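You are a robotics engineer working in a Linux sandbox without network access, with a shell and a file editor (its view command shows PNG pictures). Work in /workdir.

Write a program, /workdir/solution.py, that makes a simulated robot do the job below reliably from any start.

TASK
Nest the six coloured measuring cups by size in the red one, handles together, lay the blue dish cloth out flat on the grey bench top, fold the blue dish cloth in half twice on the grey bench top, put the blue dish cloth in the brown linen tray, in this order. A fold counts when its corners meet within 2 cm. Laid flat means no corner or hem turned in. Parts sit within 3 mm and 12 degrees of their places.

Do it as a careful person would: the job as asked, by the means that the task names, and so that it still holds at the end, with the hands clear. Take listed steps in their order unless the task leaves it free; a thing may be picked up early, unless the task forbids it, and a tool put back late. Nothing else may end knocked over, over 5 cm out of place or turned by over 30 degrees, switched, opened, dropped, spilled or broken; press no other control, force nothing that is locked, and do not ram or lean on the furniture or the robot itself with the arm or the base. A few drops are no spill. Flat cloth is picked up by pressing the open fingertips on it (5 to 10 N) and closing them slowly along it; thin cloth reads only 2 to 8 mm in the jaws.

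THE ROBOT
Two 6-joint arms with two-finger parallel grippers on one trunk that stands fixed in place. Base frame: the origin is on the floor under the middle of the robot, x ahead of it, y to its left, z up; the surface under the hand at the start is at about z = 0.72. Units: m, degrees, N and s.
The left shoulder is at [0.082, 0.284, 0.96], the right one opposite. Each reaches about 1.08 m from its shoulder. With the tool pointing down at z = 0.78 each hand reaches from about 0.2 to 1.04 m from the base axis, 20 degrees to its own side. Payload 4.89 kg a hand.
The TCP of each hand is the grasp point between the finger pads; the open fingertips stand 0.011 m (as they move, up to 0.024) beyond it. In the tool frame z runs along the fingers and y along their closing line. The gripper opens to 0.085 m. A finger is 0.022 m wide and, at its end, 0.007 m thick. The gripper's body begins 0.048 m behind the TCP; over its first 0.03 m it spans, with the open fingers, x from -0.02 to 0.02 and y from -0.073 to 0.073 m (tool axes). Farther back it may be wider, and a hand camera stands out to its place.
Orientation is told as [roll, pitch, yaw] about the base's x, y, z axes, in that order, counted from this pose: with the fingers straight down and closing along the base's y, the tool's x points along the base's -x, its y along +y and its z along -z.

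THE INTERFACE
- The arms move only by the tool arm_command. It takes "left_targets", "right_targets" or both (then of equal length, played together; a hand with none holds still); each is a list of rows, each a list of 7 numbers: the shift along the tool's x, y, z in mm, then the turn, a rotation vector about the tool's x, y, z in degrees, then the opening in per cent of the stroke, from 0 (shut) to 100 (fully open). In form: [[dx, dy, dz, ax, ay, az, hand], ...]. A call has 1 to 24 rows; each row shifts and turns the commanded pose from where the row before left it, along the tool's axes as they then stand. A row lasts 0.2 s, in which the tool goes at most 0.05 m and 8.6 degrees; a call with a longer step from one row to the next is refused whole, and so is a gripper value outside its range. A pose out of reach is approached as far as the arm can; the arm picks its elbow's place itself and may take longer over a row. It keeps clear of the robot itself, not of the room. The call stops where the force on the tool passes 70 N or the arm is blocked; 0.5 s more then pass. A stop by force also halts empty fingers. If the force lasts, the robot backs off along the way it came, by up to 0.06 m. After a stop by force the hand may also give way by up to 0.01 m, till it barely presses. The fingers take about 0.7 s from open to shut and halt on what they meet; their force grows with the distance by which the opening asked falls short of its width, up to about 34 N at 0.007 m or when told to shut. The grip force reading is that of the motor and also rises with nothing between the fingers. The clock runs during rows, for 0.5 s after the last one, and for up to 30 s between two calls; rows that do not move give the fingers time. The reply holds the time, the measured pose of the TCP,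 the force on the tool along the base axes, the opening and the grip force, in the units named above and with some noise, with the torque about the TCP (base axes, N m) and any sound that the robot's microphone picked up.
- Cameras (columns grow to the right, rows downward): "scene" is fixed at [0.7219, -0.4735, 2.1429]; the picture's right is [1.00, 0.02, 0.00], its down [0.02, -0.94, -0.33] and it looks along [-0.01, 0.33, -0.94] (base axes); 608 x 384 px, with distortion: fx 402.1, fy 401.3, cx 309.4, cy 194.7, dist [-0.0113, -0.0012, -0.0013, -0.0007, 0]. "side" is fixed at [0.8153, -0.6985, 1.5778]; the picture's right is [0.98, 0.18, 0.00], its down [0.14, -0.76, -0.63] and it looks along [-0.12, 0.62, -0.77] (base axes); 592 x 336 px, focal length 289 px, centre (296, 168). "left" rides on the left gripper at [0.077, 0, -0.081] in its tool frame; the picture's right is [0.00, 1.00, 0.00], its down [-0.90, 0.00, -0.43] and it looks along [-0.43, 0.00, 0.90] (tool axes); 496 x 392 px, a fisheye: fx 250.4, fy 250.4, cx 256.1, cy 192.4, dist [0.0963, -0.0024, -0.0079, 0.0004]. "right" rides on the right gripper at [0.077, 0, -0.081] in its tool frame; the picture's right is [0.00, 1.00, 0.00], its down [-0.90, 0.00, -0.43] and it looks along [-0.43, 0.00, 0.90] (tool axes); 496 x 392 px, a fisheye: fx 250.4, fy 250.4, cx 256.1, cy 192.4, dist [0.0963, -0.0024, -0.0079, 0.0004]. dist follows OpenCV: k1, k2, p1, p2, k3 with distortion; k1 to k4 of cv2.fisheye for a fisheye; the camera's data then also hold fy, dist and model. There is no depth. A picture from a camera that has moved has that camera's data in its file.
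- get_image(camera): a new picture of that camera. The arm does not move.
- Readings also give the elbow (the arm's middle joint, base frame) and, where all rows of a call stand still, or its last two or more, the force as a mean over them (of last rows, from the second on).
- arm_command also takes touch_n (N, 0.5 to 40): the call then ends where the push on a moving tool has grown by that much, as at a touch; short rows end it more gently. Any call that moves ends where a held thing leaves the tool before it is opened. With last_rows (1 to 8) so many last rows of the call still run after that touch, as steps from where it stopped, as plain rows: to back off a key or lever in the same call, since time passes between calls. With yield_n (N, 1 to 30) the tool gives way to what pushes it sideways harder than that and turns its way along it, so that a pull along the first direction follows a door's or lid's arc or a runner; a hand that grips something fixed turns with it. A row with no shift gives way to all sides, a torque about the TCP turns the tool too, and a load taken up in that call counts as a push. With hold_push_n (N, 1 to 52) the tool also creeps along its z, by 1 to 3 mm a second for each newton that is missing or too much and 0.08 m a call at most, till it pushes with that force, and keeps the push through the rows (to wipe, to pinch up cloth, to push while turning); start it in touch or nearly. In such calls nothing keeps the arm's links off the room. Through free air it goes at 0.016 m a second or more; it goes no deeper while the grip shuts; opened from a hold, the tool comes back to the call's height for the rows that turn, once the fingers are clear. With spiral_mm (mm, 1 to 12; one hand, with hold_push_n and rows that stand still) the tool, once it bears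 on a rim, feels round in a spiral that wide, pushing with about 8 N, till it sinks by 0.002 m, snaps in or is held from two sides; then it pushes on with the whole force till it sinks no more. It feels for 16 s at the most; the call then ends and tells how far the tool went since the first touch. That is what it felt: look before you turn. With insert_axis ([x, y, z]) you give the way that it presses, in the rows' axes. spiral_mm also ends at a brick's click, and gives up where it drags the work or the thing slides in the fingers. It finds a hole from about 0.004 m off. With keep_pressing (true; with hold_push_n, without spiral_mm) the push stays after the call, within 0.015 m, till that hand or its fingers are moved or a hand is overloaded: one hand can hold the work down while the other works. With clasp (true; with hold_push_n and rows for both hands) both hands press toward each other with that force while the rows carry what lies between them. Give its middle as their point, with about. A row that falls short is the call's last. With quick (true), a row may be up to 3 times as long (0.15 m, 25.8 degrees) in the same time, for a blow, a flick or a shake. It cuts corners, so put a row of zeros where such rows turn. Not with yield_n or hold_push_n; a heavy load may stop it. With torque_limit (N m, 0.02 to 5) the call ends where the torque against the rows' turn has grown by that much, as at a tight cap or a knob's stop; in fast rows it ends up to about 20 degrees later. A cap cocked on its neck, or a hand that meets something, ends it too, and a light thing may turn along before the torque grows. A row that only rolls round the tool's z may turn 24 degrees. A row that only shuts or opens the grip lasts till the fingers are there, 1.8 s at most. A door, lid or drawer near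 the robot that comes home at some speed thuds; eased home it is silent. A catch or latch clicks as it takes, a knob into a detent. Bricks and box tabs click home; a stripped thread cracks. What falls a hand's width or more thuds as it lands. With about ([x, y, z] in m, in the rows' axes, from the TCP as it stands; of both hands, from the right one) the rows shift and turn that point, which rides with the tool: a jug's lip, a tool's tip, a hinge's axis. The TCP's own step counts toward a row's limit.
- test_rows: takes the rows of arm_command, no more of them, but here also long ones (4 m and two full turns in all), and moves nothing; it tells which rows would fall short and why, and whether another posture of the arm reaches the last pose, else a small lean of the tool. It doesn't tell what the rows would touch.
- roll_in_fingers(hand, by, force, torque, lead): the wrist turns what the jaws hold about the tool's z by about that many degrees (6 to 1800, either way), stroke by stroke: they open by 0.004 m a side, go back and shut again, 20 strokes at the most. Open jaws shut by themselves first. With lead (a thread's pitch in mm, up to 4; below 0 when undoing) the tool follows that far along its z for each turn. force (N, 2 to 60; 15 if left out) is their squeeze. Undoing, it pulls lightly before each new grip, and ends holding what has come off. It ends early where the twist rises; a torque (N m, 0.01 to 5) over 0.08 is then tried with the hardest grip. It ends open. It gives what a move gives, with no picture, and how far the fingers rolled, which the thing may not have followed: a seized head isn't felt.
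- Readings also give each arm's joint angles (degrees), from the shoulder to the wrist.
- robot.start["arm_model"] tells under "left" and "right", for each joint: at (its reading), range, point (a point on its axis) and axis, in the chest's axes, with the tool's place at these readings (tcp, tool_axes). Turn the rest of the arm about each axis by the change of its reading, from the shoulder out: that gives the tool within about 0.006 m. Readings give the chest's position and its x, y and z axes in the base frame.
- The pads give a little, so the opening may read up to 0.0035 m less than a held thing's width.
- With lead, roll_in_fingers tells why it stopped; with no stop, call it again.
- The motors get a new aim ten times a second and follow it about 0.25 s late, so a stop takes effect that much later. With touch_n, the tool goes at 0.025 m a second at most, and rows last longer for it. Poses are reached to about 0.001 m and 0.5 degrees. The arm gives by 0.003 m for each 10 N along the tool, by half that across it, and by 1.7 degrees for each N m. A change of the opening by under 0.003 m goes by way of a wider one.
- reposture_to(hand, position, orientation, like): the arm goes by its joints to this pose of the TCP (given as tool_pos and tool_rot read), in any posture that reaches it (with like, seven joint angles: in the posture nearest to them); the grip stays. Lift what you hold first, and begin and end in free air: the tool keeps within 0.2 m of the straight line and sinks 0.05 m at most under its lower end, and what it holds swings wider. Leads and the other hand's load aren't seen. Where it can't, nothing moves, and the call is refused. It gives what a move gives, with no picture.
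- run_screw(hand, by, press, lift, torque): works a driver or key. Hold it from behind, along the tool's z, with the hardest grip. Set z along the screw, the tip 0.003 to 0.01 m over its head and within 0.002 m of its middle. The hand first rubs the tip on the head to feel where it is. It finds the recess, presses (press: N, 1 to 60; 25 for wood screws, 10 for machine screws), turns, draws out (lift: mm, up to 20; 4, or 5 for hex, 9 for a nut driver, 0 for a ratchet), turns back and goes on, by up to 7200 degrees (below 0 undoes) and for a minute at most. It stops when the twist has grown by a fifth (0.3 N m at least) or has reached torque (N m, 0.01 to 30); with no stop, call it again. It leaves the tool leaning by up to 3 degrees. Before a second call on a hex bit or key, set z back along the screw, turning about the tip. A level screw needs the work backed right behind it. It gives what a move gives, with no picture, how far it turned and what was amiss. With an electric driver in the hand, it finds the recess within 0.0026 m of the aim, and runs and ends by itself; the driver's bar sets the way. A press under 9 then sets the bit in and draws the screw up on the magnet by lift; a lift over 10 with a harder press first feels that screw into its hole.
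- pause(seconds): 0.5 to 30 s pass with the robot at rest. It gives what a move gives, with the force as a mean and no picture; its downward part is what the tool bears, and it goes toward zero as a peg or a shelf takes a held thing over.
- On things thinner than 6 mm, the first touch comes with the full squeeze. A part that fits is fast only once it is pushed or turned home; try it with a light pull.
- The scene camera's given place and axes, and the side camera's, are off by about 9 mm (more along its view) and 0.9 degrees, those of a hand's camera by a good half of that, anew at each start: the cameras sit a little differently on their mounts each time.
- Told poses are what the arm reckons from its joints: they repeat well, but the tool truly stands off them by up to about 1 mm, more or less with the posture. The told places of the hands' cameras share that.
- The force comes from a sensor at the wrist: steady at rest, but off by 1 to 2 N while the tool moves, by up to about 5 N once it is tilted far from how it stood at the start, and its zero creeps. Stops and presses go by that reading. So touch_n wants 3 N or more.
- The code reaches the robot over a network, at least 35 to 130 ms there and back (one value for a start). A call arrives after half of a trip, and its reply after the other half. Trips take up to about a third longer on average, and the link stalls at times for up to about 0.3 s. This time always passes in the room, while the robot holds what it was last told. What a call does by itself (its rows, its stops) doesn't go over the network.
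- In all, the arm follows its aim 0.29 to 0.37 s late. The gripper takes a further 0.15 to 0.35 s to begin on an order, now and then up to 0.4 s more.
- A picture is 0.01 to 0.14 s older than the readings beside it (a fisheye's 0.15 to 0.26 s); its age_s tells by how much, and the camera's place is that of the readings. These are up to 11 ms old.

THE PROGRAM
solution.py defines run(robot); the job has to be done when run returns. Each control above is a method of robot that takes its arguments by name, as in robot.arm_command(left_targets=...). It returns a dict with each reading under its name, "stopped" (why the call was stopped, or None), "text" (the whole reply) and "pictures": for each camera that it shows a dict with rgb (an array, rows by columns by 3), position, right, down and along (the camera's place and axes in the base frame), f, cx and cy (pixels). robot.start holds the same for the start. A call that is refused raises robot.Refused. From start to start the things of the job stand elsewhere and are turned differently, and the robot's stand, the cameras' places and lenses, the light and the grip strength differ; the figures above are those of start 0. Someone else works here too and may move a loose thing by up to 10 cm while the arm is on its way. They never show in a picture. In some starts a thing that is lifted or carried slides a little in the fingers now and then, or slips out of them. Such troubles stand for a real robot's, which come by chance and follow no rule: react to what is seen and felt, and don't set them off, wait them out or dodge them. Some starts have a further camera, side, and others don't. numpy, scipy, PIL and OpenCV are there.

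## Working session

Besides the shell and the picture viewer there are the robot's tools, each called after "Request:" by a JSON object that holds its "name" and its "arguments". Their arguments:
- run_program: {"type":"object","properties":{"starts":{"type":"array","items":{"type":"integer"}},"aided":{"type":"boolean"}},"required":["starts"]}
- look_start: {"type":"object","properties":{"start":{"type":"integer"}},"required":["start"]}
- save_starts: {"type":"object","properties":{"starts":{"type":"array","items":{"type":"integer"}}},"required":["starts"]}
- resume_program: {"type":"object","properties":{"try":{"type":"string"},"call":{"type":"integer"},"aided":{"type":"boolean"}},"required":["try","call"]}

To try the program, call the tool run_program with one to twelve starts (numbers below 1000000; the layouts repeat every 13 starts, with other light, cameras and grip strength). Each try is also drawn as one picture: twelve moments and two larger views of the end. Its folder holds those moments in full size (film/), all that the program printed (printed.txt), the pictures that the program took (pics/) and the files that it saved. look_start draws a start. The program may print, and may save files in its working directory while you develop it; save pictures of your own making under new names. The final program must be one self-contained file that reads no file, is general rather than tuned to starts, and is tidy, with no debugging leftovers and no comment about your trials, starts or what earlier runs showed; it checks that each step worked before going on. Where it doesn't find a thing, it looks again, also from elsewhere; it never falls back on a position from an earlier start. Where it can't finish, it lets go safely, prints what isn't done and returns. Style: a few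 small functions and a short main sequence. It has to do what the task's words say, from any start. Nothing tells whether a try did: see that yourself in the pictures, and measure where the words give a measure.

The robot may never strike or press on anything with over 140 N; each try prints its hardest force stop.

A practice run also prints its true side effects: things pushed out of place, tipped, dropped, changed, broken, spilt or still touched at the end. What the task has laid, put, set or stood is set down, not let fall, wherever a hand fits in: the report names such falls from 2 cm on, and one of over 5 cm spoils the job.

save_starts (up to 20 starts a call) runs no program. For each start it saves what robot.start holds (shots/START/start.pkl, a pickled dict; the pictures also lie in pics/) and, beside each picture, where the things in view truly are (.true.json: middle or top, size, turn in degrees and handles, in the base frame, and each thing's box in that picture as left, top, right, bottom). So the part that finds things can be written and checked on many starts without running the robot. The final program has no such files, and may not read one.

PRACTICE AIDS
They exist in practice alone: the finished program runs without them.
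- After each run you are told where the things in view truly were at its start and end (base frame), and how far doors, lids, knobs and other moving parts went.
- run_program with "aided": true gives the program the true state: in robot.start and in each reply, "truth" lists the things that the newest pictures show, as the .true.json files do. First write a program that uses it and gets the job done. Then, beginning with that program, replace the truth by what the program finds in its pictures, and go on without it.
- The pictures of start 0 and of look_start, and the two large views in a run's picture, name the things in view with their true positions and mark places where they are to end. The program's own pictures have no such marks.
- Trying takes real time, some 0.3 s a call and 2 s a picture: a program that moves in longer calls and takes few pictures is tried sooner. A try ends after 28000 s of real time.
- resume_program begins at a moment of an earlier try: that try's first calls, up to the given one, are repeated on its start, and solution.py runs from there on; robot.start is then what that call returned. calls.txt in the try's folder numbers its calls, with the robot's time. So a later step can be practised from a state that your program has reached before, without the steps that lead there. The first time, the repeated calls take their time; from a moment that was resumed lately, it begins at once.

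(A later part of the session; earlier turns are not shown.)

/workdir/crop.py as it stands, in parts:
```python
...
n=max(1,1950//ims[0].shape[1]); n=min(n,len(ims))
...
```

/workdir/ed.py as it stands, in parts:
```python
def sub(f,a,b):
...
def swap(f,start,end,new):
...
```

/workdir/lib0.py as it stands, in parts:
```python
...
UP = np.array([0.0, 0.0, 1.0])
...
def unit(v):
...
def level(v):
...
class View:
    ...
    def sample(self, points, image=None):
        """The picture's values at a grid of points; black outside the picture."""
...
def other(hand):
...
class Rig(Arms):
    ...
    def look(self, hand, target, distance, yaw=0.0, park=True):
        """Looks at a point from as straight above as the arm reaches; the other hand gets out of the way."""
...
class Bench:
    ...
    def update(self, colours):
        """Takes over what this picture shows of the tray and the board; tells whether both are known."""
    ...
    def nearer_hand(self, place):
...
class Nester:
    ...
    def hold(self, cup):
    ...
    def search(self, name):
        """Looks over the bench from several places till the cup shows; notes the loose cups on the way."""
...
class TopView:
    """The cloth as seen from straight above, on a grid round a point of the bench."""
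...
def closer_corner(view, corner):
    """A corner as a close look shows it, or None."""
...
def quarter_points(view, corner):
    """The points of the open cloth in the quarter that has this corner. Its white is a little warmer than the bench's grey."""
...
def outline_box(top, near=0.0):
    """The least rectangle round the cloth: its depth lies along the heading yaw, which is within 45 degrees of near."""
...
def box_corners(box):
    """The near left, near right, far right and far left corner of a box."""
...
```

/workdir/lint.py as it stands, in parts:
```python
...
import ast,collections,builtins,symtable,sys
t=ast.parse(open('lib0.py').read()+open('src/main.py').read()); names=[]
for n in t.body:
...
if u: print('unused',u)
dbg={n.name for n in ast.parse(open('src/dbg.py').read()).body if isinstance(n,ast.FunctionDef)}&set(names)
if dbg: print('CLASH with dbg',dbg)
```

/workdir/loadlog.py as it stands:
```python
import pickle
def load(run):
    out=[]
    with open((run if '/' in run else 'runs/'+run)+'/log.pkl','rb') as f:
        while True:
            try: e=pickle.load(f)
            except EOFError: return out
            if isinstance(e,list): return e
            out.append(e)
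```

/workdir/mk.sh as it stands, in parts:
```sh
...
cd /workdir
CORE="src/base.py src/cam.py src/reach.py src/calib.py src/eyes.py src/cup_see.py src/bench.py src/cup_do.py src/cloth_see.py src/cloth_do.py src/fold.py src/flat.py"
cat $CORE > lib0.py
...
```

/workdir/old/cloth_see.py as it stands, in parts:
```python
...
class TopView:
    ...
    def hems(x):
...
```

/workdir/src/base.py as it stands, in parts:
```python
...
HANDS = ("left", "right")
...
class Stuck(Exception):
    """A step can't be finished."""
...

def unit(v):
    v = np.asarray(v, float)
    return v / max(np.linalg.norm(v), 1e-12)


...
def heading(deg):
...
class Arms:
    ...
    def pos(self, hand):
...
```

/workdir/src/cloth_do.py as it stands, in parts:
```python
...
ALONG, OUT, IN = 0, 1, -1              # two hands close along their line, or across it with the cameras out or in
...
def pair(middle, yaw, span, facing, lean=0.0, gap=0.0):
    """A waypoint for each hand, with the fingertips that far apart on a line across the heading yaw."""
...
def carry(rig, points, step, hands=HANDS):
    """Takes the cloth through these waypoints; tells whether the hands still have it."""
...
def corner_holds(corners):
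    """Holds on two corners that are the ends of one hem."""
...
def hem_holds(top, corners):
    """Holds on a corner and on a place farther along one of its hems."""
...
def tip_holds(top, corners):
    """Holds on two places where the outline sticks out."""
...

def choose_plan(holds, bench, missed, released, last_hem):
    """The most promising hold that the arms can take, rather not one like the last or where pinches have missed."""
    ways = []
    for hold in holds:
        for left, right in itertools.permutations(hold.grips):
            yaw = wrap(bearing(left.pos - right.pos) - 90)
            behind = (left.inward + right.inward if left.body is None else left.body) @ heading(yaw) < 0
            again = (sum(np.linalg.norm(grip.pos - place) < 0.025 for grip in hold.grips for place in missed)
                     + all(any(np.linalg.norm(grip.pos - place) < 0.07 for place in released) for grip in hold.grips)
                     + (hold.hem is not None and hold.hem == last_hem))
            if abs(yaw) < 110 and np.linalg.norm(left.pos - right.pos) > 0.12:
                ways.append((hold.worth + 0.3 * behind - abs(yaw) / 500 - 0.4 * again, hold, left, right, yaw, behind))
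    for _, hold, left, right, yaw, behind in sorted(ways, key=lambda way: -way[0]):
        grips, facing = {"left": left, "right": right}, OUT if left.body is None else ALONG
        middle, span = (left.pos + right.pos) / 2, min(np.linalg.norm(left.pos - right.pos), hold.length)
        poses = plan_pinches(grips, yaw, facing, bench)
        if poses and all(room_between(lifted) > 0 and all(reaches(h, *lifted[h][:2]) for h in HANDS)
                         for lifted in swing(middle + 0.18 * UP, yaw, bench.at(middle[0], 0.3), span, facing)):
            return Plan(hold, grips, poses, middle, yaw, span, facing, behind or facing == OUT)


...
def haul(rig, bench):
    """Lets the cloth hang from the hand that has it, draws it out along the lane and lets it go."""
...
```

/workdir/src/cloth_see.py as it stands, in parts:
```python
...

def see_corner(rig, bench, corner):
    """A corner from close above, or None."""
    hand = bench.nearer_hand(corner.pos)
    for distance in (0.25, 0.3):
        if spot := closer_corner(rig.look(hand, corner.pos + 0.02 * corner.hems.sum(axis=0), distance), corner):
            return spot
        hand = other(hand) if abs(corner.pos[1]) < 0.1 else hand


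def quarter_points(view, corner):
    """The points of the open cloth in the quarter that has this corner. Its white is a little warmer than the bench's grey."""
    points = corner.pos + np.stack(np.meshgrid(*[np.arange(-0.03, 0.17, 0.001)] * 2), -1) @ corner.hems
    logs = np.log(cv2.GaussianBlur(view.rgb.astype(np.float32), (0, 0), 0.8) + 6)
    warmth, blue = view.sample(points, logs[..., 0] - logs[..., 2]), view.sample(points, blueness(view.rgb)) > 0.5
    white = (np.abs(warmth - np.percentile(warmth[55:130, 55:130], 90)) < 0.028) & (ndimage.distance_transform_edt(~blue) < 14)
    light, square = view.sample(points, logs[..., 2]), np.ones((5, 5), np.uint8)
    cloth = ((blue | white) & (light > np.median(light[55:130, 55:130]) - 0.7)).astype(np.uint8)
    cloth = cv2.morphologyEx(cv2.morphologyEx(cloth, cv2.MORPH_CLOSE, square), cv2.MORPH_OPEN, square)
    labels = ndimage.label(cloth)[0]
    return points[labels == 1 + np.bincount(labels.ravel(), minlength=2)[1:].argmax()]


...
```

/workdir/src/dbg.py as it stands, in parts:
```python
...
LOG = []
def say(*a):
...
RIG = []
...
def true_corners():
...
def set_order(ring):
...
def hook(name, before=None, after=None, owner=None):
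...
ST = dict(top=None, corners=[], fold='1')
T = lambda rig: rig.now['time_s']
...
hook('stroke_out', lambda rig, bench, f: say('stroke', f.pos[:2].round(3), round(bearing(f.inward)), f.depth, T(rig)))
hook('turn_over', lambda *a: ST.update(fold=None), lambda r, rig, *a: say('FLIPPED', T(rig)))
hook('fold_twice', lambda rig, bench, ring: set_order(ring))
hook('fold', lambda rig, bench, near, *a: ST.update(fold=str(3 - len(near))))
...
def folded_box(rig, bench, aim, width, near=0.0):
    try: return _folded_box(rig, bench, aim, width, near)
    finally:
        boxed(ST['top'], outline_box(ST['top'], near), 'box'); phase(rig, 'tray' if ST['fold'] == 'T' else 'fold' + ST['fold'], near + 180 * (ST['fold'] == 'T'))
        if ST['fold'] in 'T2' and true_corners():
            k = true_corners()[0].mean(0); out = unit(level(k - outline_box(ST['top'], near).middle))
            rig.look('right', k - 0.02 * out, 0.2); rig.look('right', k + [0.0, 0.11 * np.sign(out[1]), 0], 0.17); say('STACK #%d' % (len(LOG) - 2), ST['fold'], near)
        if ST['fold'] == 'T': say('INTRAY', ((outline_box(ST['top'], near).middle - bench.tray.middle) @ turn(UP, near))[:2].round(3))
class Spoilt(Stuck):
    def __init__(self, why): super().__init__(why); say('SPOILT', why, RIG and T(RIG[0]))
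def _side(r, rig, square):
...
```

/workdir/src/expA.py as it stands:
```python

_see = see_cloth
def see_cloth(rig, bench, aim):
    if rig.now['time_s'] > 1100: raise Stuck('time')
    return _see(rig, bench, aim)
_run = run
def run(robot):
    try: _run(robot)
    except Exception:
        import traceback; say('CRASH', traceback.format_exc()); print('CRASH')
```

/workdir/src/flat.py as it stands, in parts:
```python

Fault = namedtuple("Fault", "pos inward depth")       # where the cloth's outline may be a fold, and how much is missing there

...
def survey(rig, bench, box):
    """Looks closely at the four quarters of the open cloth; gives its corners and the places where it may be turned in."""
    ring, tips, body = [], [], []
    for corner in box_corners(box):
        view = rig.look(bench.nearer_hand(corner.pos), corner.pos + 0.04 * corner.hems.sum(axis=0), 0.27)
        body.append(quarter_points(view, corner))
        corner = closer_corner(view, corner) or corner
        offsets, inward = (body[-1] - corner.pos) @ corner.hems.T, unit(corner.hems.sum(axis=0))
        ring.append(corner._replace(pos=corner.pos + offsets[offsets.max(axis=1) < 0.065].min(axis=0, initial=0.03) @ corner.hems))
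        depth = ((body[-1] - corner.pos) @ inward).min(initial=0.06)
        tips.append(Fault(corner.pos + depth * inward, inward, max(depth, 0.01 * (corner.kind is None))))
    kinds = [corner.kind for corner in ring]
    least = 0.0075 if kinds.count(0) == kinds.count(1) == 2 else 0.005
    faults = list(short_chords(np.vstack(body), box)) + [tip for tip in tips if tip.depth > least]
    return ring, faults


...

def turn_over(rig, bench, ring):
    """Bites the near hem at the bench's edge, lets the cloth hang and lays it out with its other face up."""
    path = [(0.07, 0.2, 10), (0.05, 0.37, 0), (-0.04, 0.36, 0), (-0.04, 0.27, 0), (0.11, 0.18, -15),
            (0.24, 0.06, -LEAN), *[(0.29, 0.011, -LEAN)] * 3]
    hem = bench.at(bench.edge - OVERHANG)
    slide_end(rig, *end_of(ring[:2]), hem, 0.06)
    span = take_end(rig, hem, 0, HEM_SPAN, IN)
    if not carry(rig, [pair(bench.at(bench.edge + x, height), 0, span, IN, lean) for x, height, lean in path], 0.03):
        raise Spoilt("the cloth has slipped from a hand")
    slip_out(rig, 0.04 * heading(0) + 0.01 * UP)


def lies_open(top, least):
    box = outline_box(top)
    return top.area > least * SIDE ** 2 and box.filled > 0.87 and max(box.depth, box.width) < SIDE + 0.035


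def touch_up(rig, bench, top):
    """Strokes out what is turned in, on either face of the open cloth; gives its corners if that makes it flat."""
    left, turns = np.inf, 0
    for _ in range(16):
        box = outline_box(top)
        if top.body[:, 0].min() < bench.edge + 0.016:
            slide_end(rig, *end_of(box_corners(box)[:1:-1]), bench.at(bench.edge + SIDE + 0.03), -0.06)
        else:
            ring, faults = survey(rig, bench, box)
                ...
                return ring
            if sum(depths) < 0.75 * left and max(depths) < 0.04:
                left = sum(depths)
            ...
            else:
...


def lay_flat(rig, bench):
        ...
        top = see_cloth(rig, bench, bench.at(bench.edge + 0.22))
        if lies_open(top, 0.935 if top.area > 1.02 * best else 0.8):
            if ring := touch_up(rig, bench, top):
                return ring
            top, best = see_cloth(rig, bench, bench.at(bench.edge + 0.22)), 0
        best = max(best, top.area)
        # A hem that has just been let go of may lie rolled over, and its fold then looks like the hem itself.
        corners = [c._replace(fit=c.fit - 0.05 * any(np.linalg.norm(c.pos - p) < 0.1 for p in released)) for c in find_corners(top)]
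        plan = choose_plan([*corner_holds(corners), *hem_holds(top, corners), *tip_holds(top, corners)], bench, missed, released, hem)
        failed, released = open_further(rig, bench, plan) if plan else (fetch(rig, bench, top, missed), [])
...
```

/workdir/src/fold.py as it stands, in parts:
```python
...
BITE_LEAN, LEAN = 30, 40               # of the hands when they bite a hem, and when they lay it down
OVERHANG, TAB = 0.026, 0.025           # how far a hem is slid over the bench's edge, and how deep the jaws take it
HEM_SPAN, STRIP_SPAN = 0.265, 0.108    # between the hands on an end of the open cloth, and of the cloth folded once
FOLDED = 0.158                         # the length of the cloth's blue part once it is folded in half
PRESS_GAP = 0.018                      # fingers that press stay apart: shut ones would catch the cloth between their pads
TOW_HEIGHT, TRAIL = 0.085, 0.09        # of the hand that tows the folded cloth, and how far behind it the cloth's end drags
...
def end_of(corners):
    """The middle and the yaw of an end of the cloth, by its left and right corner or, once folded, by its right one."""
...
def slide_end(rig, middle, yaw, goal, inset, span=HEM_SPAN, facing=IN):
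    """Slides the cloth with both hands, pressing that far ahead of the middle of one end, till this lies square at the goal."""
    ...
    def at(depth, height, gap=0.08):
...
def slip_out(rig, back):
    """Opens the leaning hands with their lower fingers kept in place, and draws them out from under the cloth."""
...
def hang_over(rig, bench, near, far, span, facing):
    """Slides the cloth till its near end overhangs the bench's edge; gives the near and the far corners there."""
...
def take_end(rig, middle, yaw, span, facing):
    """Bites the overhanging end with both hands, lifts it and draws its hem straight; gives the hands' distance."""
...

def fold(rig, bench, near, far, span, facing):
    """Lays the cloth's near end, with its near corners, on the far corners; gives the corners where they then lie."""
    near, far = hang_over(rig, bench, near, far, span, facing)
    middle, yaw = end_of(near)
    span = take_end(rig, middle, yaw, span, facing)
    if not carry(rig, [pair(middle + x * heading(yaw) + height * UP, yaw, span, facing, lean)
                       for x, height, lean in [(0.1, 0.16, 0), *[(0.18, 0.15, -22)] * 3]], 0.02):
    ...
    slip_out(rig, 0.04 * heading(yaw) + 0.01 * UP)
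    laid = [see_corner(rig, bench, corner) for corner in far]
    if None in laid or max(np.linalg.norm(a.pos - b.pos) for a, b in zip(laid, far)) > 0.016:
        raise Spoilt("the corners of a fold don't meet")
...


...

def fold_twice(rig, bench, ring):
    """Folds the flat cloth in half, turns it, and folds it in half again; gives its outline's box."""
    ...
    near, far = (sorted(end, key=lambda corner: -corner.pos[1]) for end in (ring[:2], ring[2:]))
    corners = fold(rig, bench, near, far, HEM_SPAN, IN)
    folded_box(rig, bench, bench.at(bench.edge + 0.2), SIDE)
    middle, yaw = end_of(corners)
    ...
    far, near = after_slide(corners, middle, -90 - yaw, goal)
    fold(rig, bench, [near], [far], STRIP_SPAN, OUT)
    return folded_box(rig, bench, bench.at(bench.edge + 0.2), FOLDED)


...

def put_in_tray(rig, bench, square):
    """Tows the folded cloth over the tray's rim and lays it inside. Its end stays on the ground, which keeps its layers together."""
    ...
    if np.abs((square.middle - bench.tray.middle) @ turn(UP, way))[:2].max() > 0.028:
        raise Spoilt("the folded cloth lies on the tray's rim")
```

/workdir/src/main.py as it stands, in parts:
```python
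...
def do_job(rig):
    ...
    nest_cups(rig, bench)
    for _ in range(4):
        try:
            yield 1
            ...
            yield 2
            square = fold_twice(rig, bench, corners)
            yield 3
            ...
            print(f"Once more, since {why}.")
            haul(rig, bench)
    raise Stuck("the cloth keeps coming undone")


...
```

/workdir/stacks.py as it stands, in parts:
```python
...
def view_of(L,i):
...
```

```bash
cd /workdir; cat > t22.py <<'E'
import sys,re,glob,pickle
from lib0 import *
from loadlog import load
from stacks import view_of
from multiprocessing import Pool
def one(run):
    try: txt=open(run+'/out.txt').read()
    except: return []
    L=load(run); rows=[]
    for m in re.finditer(r'CLOSE #(\d+) \S+ (\S+) (\S+)',txt):
        if re.search(r'c[2-9]\d|c1\d\d',m[3]): continue
        i=int(m[1]); v,oc,c=view_of(L,i-1)
        box=outline_box(TopView(v,level(np.array(c['centre']))+0.721*UP))
        for k,guess in enumerate(box_corners(box)):
            view,oc,c=view_of(L,i+k); body=quarter_points(view,guess); corner=closer_corner(view,guess) or guess
            offsets,inward=(body-corner.pos)@corner.hems.T,unit(corner.hems.sum(axis=0))
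            shift=offsets[offsets.max(axis=1)<0.065].min(axis=0,initial=0.03); pos=corner.pos+shift@corner.hems
            d1=((body-corner.pos)@inward).min(initial=0.06); d2=((body-pos)@inward).min(initial=0.06)
            t=oc[np.linalg.norm(oc-pos,axis=1).argmin()]
            rows.append((max(d1,d2),'%s #%d.%d %s kind %s fit %.2f d1 %4.1f d2 %4.1f shift %s | true in %4.1f z %d'%(run[5:8]+run[-4:],i,k,m[2],corner.kind,corner.fit,d1*1000,d2*1000,(shift*1000).round(),(t-pos)@inward*1000,t[2]*1000-720),(t-pos)@inward*1000,t[2]*1000-720,m[2]))
    return rows
if __name__=='__main__':
    rows=sum(Pool(2).map(one,sorted(glob.glob('runs/05[27]_*')+glob.glob('runs/06*'))),[])
    print(len(rows))
    for r in sorted(rows):
        if r[0]>0.0052 or r[2]>4 or r[3]>9 or (r[4].count('b')!=2 or r[4].count('w')!=2): print(r[1])
E
time python t22.py
```

```text
292
052t228 #63.0 wwbb kind 1 fit 0.99 d1 -2.2 d2  1.5 shift [-2. -3.] | true in  4.4 z 1
060t250 #50.0 bbww kind 0 fit 0.97 d1  2.0 d2  1.5 shift [-0.  1.] | true in  0.8 z 11
052t228 #68.0 wwbb kind 1 fit 0.99 d1 -3.0 d2  2.1 shift [-4. -3.] | true in  5.9 z 1
060t250 #55.0 bbww kind 0 fit 0.97 d1  2.7 d2  2.2 shift [-0.  1.] | true in  0.8 z 11
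060t253 #31.0 wwbb kind 1 fit 0.98 d1 -0.1 d2  2.7 shift [-1. -3.] | true in  4.1 z 7
052t226 #37.3 bbww kind 1 fit 0.98 d1 -0.9 d2  2.8 shift [-2. -3.] | true in  4.3 z 2
052t220 #45.1 bwwb kind 1 fit 0.99 d1  0.7 d2  2.8 shift [-1. -2.] | true in  4.6 z 1
060t252 #30.1 bwbb kind 1 fit 1.00 d1  1.8 d2  2.8 shift [-0. -1.] | true in  2.7 z 1
052t224 #45.0 wbbw kind 1 fit 0.99 d1  0.9 d2  3.5 shift [-1. -3.] | true in  4.4 z 1
060t252 #30.0 bwbb kind 0 fit 0.97 d1  2.7 d2  3.5 shift [-1. -1.] | true in  2.1 z 1
057t235 #34.2 bwwb kind 1 fit 0.99 d1  2.4 d2  3.6 shift [-1. -1.] | true in  2.7 z 11
060t251 #35.2 bwwb kind 1 fit 0.99 d1  1.1 d2  3.7 shift [-2. -1.] | true in  4.1 z 5
060t250 #55.1 bbww kind 0 fit 0.98 d1  3.9 d2  3.0 shift [0. 1.] | true in  4.4 z 13
060t250 #50.1 bbww kind 0 fit 0.98 d1  3.9 d2  3.5 shift [0. 0.] | true in  4.2 z 13
060t248 #34.1 bwwb kind 1 fit 0.92 d1  3.0 d2  3.9 shift [-1. -0.] | true in  4.1 z 5
060t249 #38.0 wwbb kind 1 fit 0.98 d1  2.9 d2  4.0 shift [-1. -1.] | true in  4.7 z 1
060t252 #30.3 bwbb kind 0 fit 0.98 d1  3.1 d2  4.0 shift [-2.  0.] | true in -0.9 z 1
057t235 #29.2 bwwb kind 1 fit 0.99 d1  2.1 d2  4.2 shift [-2. -1.] | true in  3.6 z 11
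052t230 #37.2 bwwb kind 1 fit 0.99 d1  2.8 d2  4.3 shift [-1. -1.] | true in  4.7 z 16
060t248 #39.1 bwwb kind 1 fit 0.98 d1  2.9 d2  4.3 shift [-2. -1.] | true in  4.1 z 7
057t239 #34.1 bwwb kind 1 fit 0.98 d1  3.4 d2  4.3 shift [-0. -1.] | true in  5.1 z 1
057t233 #51.0 bbww kind 0 fit 0.99 d1  3.6 d2  4.4 shift [-1. -0.] | true in  5.1 z 11
052t223 #91.1 wbbw kind 0 fit 0.99 d1  3.8 d2  4.4 shift [-1. -0.] | true in  4.5 z 1
052t221 #62.3 wbbw kind 1 fit 0.98 d1  3.4 d2  4.5 shift [-1. -0.] | true in  6.7 z 4
052t221 #57.3 wbbw kind 1 fit 0.83 d1  4.1 d2  4.6 shift [-4.  4.] | true in  6.3 z 3
060t249 #43.0 wwbb kind 1 fit 0.99 d1  3.3 d2  4.8 shift [-1. -1.] | true in  4.9 z 1
057t236 #39.2 bwwb kind 1 fit 0.99 d1  4.2 d2  4.8 shift [-0. -1.] | true in  4.1 z 10
060t248 #34.0 bwwb kind 0 fit 0.54 d1  3.9 d2  4.8 shift [-1. -0.] | true in  5.1 z 2
057t232 #40.0 bbww kind 0 fit 0.99 d1  4.0 d2  5.0 shift [-2.  1.] | true in  4.7 z 6
057t235 #45.3 bwwb kind 0 fit 0.99 d1  5.1 d2  5.1 shift [-0.  0.] | true in  3.8 z 10
052t224 #56.2 wbbw kind 0 fit 0.99 d1  5.1 d2  5.2 shift [-0.  0.] | true in  4.8 z 7
052t230 #93.1 bbww kind 0 fit 0.99 d1  4.7 d2  5.2 shift [-0. -0.] | true in  6.1 z 10
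052t223 #35.0 bwwb kind 0 fit 0.70 d1  4.5 d2  5.5 shift [-1. -1.] | true in  3.0 z 2
052t227 #67.1 wbbw kind 0 fit 0.73 d1  5.3 d2  5.6 shift [-0. -0.] | true in  4.9 z 1
057t240 #31.3 bwwb kind 0 fit 0.97 d1  3.8 d2  5.8 shift [-3. -0.] | true in  3.7 z 2
052t224 #51.2 wbbw kind 0 fit 0.99 d1  5.5 d2  5.8 shift [-1.  0.] | true in  5.1 z 7
057t233 #51.2 bbww kind 1 fit 0.99 d1  4.0 d2  5.8 shift [-1. -2.] | true in  4.4 z 1
052t227 #67.2 wbbw kind 0 fit 0.97 d1  4.4 d2  5.8 shift [-1. -1.] | true in  4.1 z 1
057t233 #46.2 bbww kind 1 fit 0.99 d1  4.9 d2  6.0 shift [-1. -1.] | true in  3.2 z 1
052t224 #45.1 wbbw kind 0 fit 0.98 d1  4.3 d2  6.5 shift [-3. -0.] | true in  7.1 z 3
052t228 #80.0 bbww kind 0 fit 0.99 d1 -12.3 d2  6.5 shift [-13. -13.] | true in 19.3 z 1
052t224 #40.1 wbbw kind 0 fit 0.99 d1  4.4 d2  6.6 shift [-3.  0.] | true in  7.2 z 3
060t251 #35.0 bwwb kind 0 fit 0.97 d1  4.5 d2  6.6 shift [-2. -1.] | true in  5.1 z 2
057t242 #32.1 bbww kind 0 fit 0.98 d1  6.0 d2  6.6 shift [-1.  0.] | true in  6.3 z 3
060t254 #33.3 wwbb kind 0 fit 0.99 d1 -12.0 d2  6.8 shift [-13. -13.] | true in 17.7 z 1
052t229 #103.3 wbbw kind 1 fit 0.99 d1  3.8 d2  6.9 shift [-3. -2.] | true in  5.0 z 1
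057t233 #40.1 wwbb kind 1 fit 0.98 d1  4.7 d2  7.0 shift [-3. -0.] | true in  7.7 z 12
057t231 #36.3 bwwb kind 0 fit 0.75 d1  6.4 d2  7.1 shift [-0. -1.] | true in  3.1 z 1
057t241 #84.1 wbbw kind 0 fit 0.92 d1  4.7 d2  7.1 shift [-1. -3.] | true in  8.2 z 1
052t222 #66.0 bbww kind 0 fit 0.97 d1  5.8 d2  7.2 shift [-2. -0.] | true in  8.4 z 13
052t224 #56.0 wbbw kind 1 fit 0.99 d1  6.2 d2  7.4 shift [-0. -2.] | true in  8.1 z 13
052t220 #39.2 bwwb kind 1 fit 0.99 d1  5.6 d2  7.5 shift [-1. -2.] | true in  2.2 z 10
052t219 #50.3 bwwb kind 0 fit 0.92 d1  5.0 d2  7.5 shift [-3. -1.] | true in  2.3 z 1
057t240 #31.1 bwwb kind 1 fit 0.73 d1  7.4 d2  7.7 shift [-2.  1.] | true in  8.0 z 1
060t244 #31.0 wwbb kind 1 fit 0.99 d1 -4.5 d2  7.8 shift [-13.  -4.] | true in 14.2 z 1
052t230 #93.3 bbww kind 1 fit 0.98 d1  4.0 d2  7.9 shift [-4. -2.] | true in  9.1 z 8
052t223 #35.2 bwwb kind 1 fit 0.97 d1  4.7 d2  7.9 shift [-1. -3.] | true in  8.5 z 18
057t233 #35.1 wwbb kind 1 fit 0.98 d1  5.9 d2  8.3 shift [-3. -0.] | true in  7.4 z 11
057t232 #40.3 bbww kind 1 fit 0.98 d1  4.6 d2  8.3 shift [-3. -2.] | true in  7.3 z 21
060t249 #43.1 wwbb kind 1 fit 0.99 d1  8.6 d2  8.5 shift [ 0. -0.] | true in  7.6 z 15
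060t245 #82.1 bbww kind 0 fit 0.99 d1  5.7 d2  8.7 shift [-4. -0.] | true in  9.4 z 1
057t242 #32.3 bbww kind 1 fit 0.99 d1 -2.6 d2  9.4 shift [-14.  -3.] | true in 10.0 z 1
060t250 #55.3 bbww kind 1 fit 0.99 d1  8.0 d2 10.1 shift [-1. -2.] | true in 11.0 z 17
052t220 #92.0 wbbw kind 1 fit 0.98 d1  7.9 d2 10.1 shift [-1. -3.] | true in  5.2 z 8
060t246 #50.1 wwbb kind 1 fit 0.99 d1  9.4 d2 10.5 shift [-1. -1.] | true in 11.9 z 17
057t233 #46.0 bbww kind 0 fit 0.99 d1 10.6 d2 11.3 shift [-0. -1.] | true in 14.9 z 15
052t220 #87.0 wbbw kind 1 fit 0.98 d1  8.6 d2 11.5 shift [-1. -3.] | true in  6.0 z 8
060t250 #50.3 bbww kind 1 fit 0.99 d1 10.7 d2 12.0 shift [-0. -2.] | true in 13.1 z 18
057t235 #40.3 bwwb kind 0 fit 0.99 d1 11.9 d2 12.1 shift [-0.  0.] | true in 12.7 z 11
052t220 #81.3 wbbw kind 1 fit 0.98 d1  9.8 d2 12.4 shift [-1. -3.] | true in  2.1 z 1
052t223 #85.0 wbbw kind 1 fit 0.99 d1 11.0 d2 12.7 shift [ 0. -2.] | true in 13.5 z 16
057t235 #34.0 bwwb kind 0 fit 0.97 d1 12.0 d2 12.9 shift [-1. -0.] | true in 23.7 z 1
052t224 #40.3 wbbw kind 1 fit 0.99 d1 11.7 d2 13.0 shift [-0. -1.] | true in 23.3 z 1
052t224 #45.3 wbbw kind 1 fit 0.99 d1 11.6 d2 13.4 shift [-1. -2.] | true in 23.3 z 1
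052t224 #51.0 wbbw kind 1 fit 0.99 d1 11.9 d2 13.6 shift [-1. -2.] | true in 22.7 z 11
052t220 #76.3 wbbw kind 1 fit 0.99 d1 11.0 d2 13.7 shift [-1. -3.] | true in  3.7 z 1
057t235 #29.0 bwwb kind 0 fit 0.98 d1 13.1 d2 13.8 shift [-1. -0.] | true in 23.0 z 1
060t249 #38.1 wwbb kind 1 fit 0.99 d1 12.9 d2 13.9 shift [-1. -1.] | true in 18.4 z 15
057t233 #40.3 wwbb kind 0 fit 0.99 d1 13.6 d2 14.4 shift [-1. -0.] | true in 22.7 z 1
057t233 #35.3 wwbb kind 0 fit 0.99 d1 13.5 d2 14.4 shift [-1.  0.] | true in 23.5 z 1
052t223 #80.0 wbbw kind 1 fit 0.99 d1 12.9 d2 14.7 shift [ 0. -3.] | true in 23.7 z 10
052t222 #66.2 bbww kind 1 fit 0.99 d1 13.0 d2 14.8 shift [-1. -2.] | true in 24.1 z 1
057t233 #30.3 wwbb kind 0 fit 0.98 d1 13.9 d2 15.9 shift [-3. -0.] | true in 25.0 z 1
057t233 #30.1 wwbb kind 1 fit 0.94 d1  9.7 d2 16.3 shift [-9. -0.] | true in 15.2 z 12
060t252 #30.2 bwbb kind 0 fit 0.67 d1  0.1 d2 16.9 shift [ -4. -20.] | true in 24.2 z 21
052t230 #32.2 bwwb kind 1 fit 0.97 d1 15.9 d2 17.5 shift [-1. -1.] | true in 16.2 z 23
060t246 #45.1 wwbb kind 1 fit 0.93 d1 16.4 d2 19.2 shift [-3. -1.] | true in 28.7 z 18
060t246 #29.2 bbww kind 1 fit 0.92 d1 13.2 d2 20.3 shift [-8. -2.] | true in 35.7 z 1
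052t223 #30.2 bwwb kind 1 fit 0.94 d1 18.0 d2 21.2 shift [-3. -2.] | true in 23.3 z 24
060t246 #39.2 bbww kind 1 fit 0.92 d1 16.2 d2 21.9 shift [-5. -3.] | true in 37.0 z 1
060t246 #34.2 bbww kind 1 fit 0.92 d1 16.4 d2 22.0 shift [-6. -2.] | true in 37.3 z 1
real	0m27.046s
user	0m47.703s
sys	0m1.783s
```

```bash
cd /workdir; cat ed.py; cat > /tmp/e.py <<'E'
from ed import *
sub('src/base.py','''def unit(v):''','''class Doubled(Spoilt):
    """A hem has rolled over as the jaws took it."""


def unit(v):''')
sub('src/cloth_see.py','''def quarter_points(view, corner):''','''def dog_eared(view, corner):
    """Whether the stripes break off or are shaded where they run into a corner."""
    along, across = np.meshgrid(np.arange(0.005, 0.06, 0.001), np.arange(0.001, 0.034, 0.001))
    logs = np.log(cv2.GaussianBlur(view.rgb.astype(np.float32), (0, 0), 0.7) + 6)
    patch = view.sample(corner.pos + np.stack([along, across], -1) @ corner.hems, logs)
    plain = np.median(patch[:, 28:], axis=1, keepdims=True)
    change = np.min([np.linalg.norm(patch - np.roll(plain, k, axis=0), axis=2) for k in range(-3, 4)], axis=0)
    return np.count_nonzero(change[3:-3, :23] > 0.4) > 30


def quarter_points(view, corner):''')
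swap('src/cloth_see.py','def see_corner(','def dog_eared(','''def see_corner(rig, bench, corner, sound=lambda view, spot: True):
    """A corner from close above, or None if neither of two looks shows it sound."""
    hand = bench.nearer_hand(corner.pos)
    for distance in (0.25, 0.3):
        view = rig.look(hand, corner.pos + 0.02 * corner.hems.sum(axis=0), distance)
        if (spot := closer_corner(view, corner)) and sound(view, spot):
            return spot
        hand = other(hand) if abs(corner.pos[1]) < 0.1 else hand


''')
sub('src/cloth_do.py','''def choose_plan(holds, bench, missed, released, last_hem):
    """The most promising hold that the arms can take, rather not one like the last or where pinches have missed."""''',
'''def choose_plan(holds, bench, missed, released, last_hem, sideways):
    """The most promising hold that the arms can take: at a side or not, as asked, and unlike the last and those that missed."""''')
sub('src/cloth_do.py','''                ways.append((hold.worth + 0.3 * behind - abs(yaw) / 500 - 0.4 * again, hold, left, right, yaw, behind))''',
'''                worth = hold.worth + 1.5 * (sideways == (abs(yaw) > 45)) + 0.3 * behind - abs(yaw) / 500 - 0.4 * again
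                ways.append((worth, hold, left, right, yaw, behind))''')
sub('src/flat.py','''        depth = ((body[-1] - corner.pos) @ inward).min(initial=0.06)
        tips.append(Fault(corner.pos + depth * inward, inward, max(depth, 0.01 * (corner.kind is None))))''',
'''        apex = (corner if corner.fit > 0.8 else ring[-1]).pos
        depth = ((body[-1] - apex) @ inward).min(initial=0.06)
        tips.append(Fault(apex + depth * inward, inward, max(depth, 0.01 * (corner.kind is None))))''')
swap('src/flat.py','def turn_over(','def lies_open(','''def turn_over(rig, bench, ring):
    """Bites the near hem at the bench's edge and lays the cloth out with its other face up."""
    hem = bench.at(bench.edge - OVERHANG)
    slide_end(rig, *end_of(ring[:2]), hem, 0.06)
    lay_over(rig, bench, take_end(rig, hem, 0, HEM_SPAN, IN))


''')
sub('src/flat.py','''def touch_up(rig, bench, top):''','''def stripes_ahead(top):
    """Whether the stripes run away from the robot. The second crease then lies along them, and holds the layers best in a tow."""
    return np.abs(np.diff(top.soft, axis=1)).sum() > np.abs(np.diff(top.soft, axis=0)).sum()


def wants_side(top):
    """Whether the open cloth should be hung by a side: to let a flap there trail and unroll, or to turn its stripes ahead."""
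    box = outline_box(top)
    narrower = box.depth - box.width - (0.008 if stripes_ahead(top) else -0.008)
    return narrower > 0 if abs(narrower) > 0.022 else not stripes_ahead(top)


def touch_up(rig, bench, top):''')
sub('src/flat.py','''            if sum(depths) < 0.75 * left and max(depths) < 0.04:''','''            if any(fault.depth > FLAP and abs(fault.inward[1]) > 0.9 for fault in faults):
                return None
            if sum(depths) < 0.75 * left and max(depths) < FLAP:''')
sub('src/flat.py','''Fault = namedtuple(''','''FLAP = 0.024                           # what is turned in by more than this is out of a stroke's reach
Fault = namedtuple(''')
sub('src/flat.py','''        if lies_open(top, 0.935 if top.area > 1.02 * best else 0.8):
            if ring := touch_up(rig, bench, top):
                return ring
            top, best = see_cloth(rig, bench, bench.at(bench.edge + 0.22)), 0
''','''        sideways = wants_side(top) if lies_open(top, 0.8 if hem is None else 0.93) else None
        if stripes_ahead(top) and not sideways and lies_open(top, 0.935 if top.area > 1.02 * best else 0.8):
            if ring := touch_up(rig, bench, top):
                return ring
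            top, best, sideways = see_cloth(rig, bench, bench.at(bench.edge + 0.22)), 0, True
''')
sub('src/flat.py','''        plan = choose_plan([*corner_holds(corners), *hem_holds(top, corners), *tip_holds(top, corners)], bench, missed, released, hem)''',
'''        holds = [*corner_holds(corners), *hem_holds(top, corners), *tip_holds(top, corners)]
        plan = choose_plan(holds, bench, missed, released, hem, sideways)''')
sub('src/fold.py','''def fold(rig, bench, near, far, span, facing):
    """Lays the cloth's near end, with its near corners, on the far corners; gives the corners where they then lie."""
    near, far = hang_over(rig, bench, near, far, span, facing)
    middle, yaw = end_of(near)
    span = take_end(rig, middle, yaw, span, facing)
''','''def lay_over(rig, bench, span):
    """Lets the open cloth hang from its bitten hem and lays it out with its other face up."""
    path = [(0.07, 0.2, 10), (0.05, 0.37, 0), (-0.04, 0.36, 0), (-0.04, 0.27, 0), (0.11, 0.18, -15),
            (0.24, 0.06, -LEAN), *[(0.29, 0.011, -LEAN)] * 3]
    if not carry(rig, [pair(bench.at(bench.edge + x, height), 0, span, IN, lean) for x, height, lean in path], 0.03):
        raise Spoilt("the cloth has slipped from a hand")
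    slip_out(rig, 0.04 * heading(0) + 0.01 * UP)


def fold(rig, bench, near, far, span, facing, slack, picky=False):
    """Lays the cloth's near end on the far corners, within that slack; gives the corners where they then lie."""
    near, far = hang_over(rig, bench, near, far, span, facing)
    middle, yaw = end_of(near)
    span = take_end(rig, middle, yaw, span, facing)
    if picky and max(map(rig.width, HANDS)) > ONE_LAYER:
        lay_over(rig, bench, span)
        raise Doubled("the hem has rolled over in the jaws")
''')
sub('src/fold.py','''    laid = [see_corner(rig, bench, corner) for corner in far]
    if None in laid or max(np.linalg.norm(a.pos - b.pos) for a, b in zip(laid, far)) > 0.016:''','''    laid = [see_corner(rig, bench, corner, lambda view, spot: not dog_eared(view, spot)) for corner in far]
    if None in laid or max(np.linalg.norm(a.pos - b.pos) for a, b in zip(laid, far)) > slack:''')
sub('src/fold.py','def fold_twice(rig, bench, ring):','def fold_twice(rig, bench, ring, picky):')
sub('src/fold.py','near, far, HEM_SPAN, IN)\n    folded_box','near, far, HEM_SPAN, IN, 0.012, picky)\n    folded_box')
sub('src/fold.py','[near], [far], STRIP_SPAN, OUT)','[near], [far], STRIP_SPAN, OUT, 0.016)')
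sub('src/fold.py','''PRESS_GAP = ''','''ONE_LAYER = 0.00225                    # the most that the jaws read on a single layer
PRESS_GAP = ''')
sub('src/fold.py','''def put_in_tray(''','''def stacked(view, corner):
    """Whether the top corner of the folded cloth lies flat, and no layer under it sticks out far."""
    offsets = (quarter_points(view, corner) - corner.pos) @ corner.hems.T
    return np.percentile(offsets[offsets.max(axis=1) < 0.04], 0.3) > -0.016 and not dog_eared(view, corner)


def put_in_tray(''')
sub('src/fold.py','''        raise Spoilt("the folded cloth lies on the tray's rim")''','''        raise Spoilt("the folded cloth lies on the tray's rim")
    if not see_corner(rig, bench, box_corners(square)[0], stacked):
        raise Spoilt("the corners have come apart on the way to the tray")''')
sub('src/main.py','''    for _ in range(4):
''','''    picky = True
    for _ in range(7):
''')
sub('src/main.py','fold_twice(rig, bench, corners)','fold_twice(rig, bench, corners, picky)')
sub('src/main.py','''            haul(rig, bench)''','''            picky = not isinstance(why, Doubled)
            haul(rig, bench)''')
sub('src/dbg.py','''class Spoilt(Stuck):
    def __init__(self, why): super().__init__(why); say('SPOILT', why, RIG and T(RIG[0]))''','''def _spoilt(self, why): Stuck.__init__(self, why); say('SPOILT', why, RIG and T(RIG[0]))
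Spoilt.__init__ = _spoilt
hook('dog_eared', None, lambda r, *a: r and say('EAR #%d' % (len(LOG) - 1)))
hook('stacked', None, lambda r, *a: say('STACKED #%d' % (len(LOG) - 1), r))''')
sub('src/dbg.py',"lambda rig, bench, ring: set_order(ring)","lambda rig, bench, ring, *a: set_order(ring)")
swap('src/dbg.py',"        if ST['fold'] in 'T2' and true_corners():","        if ST['fold'] == 'T': say('INTRAY'","")
sub('src/dbg.py',"hook('turn_over', lambda *a: ST.update(fold=None), lambda r, rig, *a: say('FLIPPED', T(rig)))","hook('turn_over', lambda *a: ST.update(fold=None))\nhook('lay_over', lambda *a: ST.update(fold=None), lambda r, rig, *a: say('FLIPPED', T(rig)))")
E
PYTHONPATH=. python /tmp/e.py; cat src/expM.py; ./mk.sh src/main.py src/dbg.py src/expA.py; head -30 runs/060_start244/out.txt; sed -n 95,108p runs/060_start244/calls.txt | cut -c1-200
```

```text
def sub(f,a,b):
    s=open(f).read(); assert s.count(a)==1,(f,s.count(a),a); open(f,'w').write(s.replace(a,b))
def swap(f,start,end,new):
    s=open(f).read(); a=s.index(start); b=s.index(end,a+1) if end else len(s); open(f,'w').write(s[:a]+new+s[b:])

G = run.__globals__
G['Bench'].__init__ = lambda self, rig: self.__dict__.update(true_bench(rig).__dict__)
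G['nest_cups'] = lambda rig, bench: None
G['see_corner'] = lambda rig, bench, c: rig.look(HANDS[int(c.pos[1] < bench.lane)], c.pos, 0.25) and c
G['closer_corner'] = lambda view, c: c._replace(kind=int(c.hems.sum(0)[0] > 0))
G['folded_box'] = lambda rig, bench, aim, width, near=0: rig.look('right', aim, 0.5) and Box(aim, 0, 0.17, 0.16, 1)
CLASH with dbg {'folded_box'}
BENCH 0.5422 -0.057 [0.7913, -0.4247, 0.725] 19.7989 [0.7222, 0.17, 0.72] ('err', np.float64(-0.002), [-0.005, 0.002, 0.0], np.float64(0.0))
TRY orange 0.0775 37.6
seated orange True 43.2
TRY yellow 0.0698 63.9
seated yellow True 69.7
TRY green 0.0617 98.4
seated green True 104.4
TRY blue 0.0536 131.1
seated blue True 137.5
TRY purple 0.0456 166.6
seated purple True 173.1
NESTED 173.1
SEE 0 #26 p t 176.6 area 0.160 [] ('open', 0.2, [164, 94, 62, 205], 0.795) plan facing 1 yaw -6 span 0.165/0.280 away 1
pinch True [0.0025, 0.0031] 198.3
taut 0.1603 0.2452 stopped in row 18 (left hand): the force on the tool changed by as much as was asked; the commanded pose now lies on the row's line, as far along as the tool got
SEE 1 #27 p t 219.8 area 0.509 [98] ('open', 0.53, [256, 300, 218, 219], 0.76) plan facing 1 yaw -45 span 0.232/0.280 away 1
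pinch True [0.0019, 0.0025] 239.7
taut 0.2274 0.2215 stopped in row 4 (left hand): the force on the tool changed by as much as was asked; the commanded pose now lies on the row's line, as far along as the tool got
SEE 2 #28 p t 256.4 area 0.803 [99, 98, 83, 82] ('open', 0.86, [299, 270, 334, 223], 0.743) plan facing 0 yaw -2 span 0.225/0.240 away 0
pinch True [0.0025, 0.0025] 267.7
taut 0.2196 0.2401 None
SEE 3 #29 p t 288.6 area 0.910 [94, 98, 95, 86] ('open', 0.96, [333, 335, 281, 319], 0.747) plan facing 0 yaw 2 span 0.223/0.240 away 1
pinch True [0.0025, 0.0025] 300.6
taut 0.2181 0.2393 None
SEE 4 #30 open t 318.4 area 0.956 [] ('open', 1.0, [335, 334, 334, 334], 0.726) None
CLOSE #31 331.5 wwbb ok | ([335, 334, 334, 334], 0.726, [15, 3, 3, 2])
FLAT [335, 334, 334, 334] 0.726 err [[-6, 14], [-2, -3], [-2, -2], [-2, -2]]
CN #35 corner [0.855 0.098] yaw -1.4 fit 0.99 err [[-2, -2]]
CN #36 corner [ 0.852 -0.234] yaw -0.6 fit 1.00 err [[-3, -1]]
CN #37 corner [0.52  0.104] yaw -1.2 fit 0.99 err [[-3, -1]]
95 154.8 s arm_command
96 160.3 s arm_command
97 161.5 s arm_command
98 161.6 s get_image
99 163.9 s arm_command
100 166.6 s arm_command
101 168.6 s arm_command
102 169.7 s arm_command
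103 171.3 s arm_command
104 173.1 s arm_command
105 173.2 s get_image
106 176.6 s arm_command
107 176.7 s get_image
108 180.3 s arm_command
```

```bash
cd /workdir; cat > /tmp/e.py <<'E'
from ed import *
swap('src/flat.py','''        offsets, inward = ''','''    kinds = ''','''        offsets, inward = (body[-1] - corner.pos) @ corner.hems.T, unit(corner.hems.sum(axis=0))
        if corner.fit < 0.8:
            corner = corner._replace(pos=corner.pos + offsets[offsets.max(axis=1) < 0.065].min(axis=0, initial=0.03) @ corner.hems)
        depth = ((body[-1] - corner.pos) @ inward).min(initial=0.06)
        ring.append(corner)
        tips.append(Fault(corner.pos + depth * inward, inward, max(depth, 0.01 * (corner.kind is None))))
''')
E
PYTHONPATH=. python /tmp/e.py; python - <<'E'
from loadlog import load
import numpy as np
L=load('runs/060_start244')
for i in range(18,27):
    r=L[i][2]; t={x['name']:x for x in r.get('truth',[])}
    print(i,r['time_s'],r['left_tool_rot'],r['left_finger_gap'],[(n[:6],round(x.get('yaw',0),1),np.round(x.get('centre',x.get('top')),4).tolist()) for n,x in t.items() if n.startswith(('purple','blue m','red'))])
E
python crop.py 1.0 0,0,496,392 060_start244:22,23,24,25
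```

```text
18 110.1 [0.0, 7.7, -89.4] 0.0853 [('purple', -98.0, [0.683, 0.182, 0.76]), ('red ne', 90.0, [0.775, 0.245, 0.76])]
19 114.0 [0.0, 0.1, -90.0] 0.0679 [('purple', -98.0, [0.683, 0.182, 0.76]), ('red ne', 90.0, [0.775, 0.245, 0.76])]
20 127.2 [0.2, 0.2, 89.8] 0.0536 [('purple', -98.0, [0.683, 0.182, 0.76]), ('red ne', 90.0, [0.775, 0.245, 0.76])]
21 137.5 [0.5, 8.2, 90.2] 0.0853 [('purple', -98.0, [0.683, 0.182, 0.76]), ('red ne', 90.0, [0.775, 0.245, 0.76])]
22 144.2 [0.3, 8.2, -99.1] 0.0853 [('purple', -98.0, [0.683, 0.182, 0.76]), ('red ne', 90.0, [0.775, 0.245, 0.76])]
23 148.3 [0.0, 5.9, -133.7] 0.0601 [('purple', -98.0, [0.683, 0.182, 0.76]), ('red ne', 90.0, [0.775, 0.245, 0.76])]
24 161.5 [-0.5, 6.3, 54.9] 0.0456 [('purple', 90.0, [0.776, 0.254, 0.852]), ('red ne', 90.0, [0.775, 0.245, 0.76])]
25 173.1 [-0.1, 8.3, 89.8] 0.0849 [('purple', 150.0, [0.743, 0.237, 0.78]), ('red ne', 90.0, [0.775, 0.245, 0.76])]
26 176.6 [0.1, 0.0, -0.1] 0.0849 [('purple', 150.0, [0.743, 0.237, 0.78]), ('red ne', 90.0, [0.775, 0.245, 0.76])]
```

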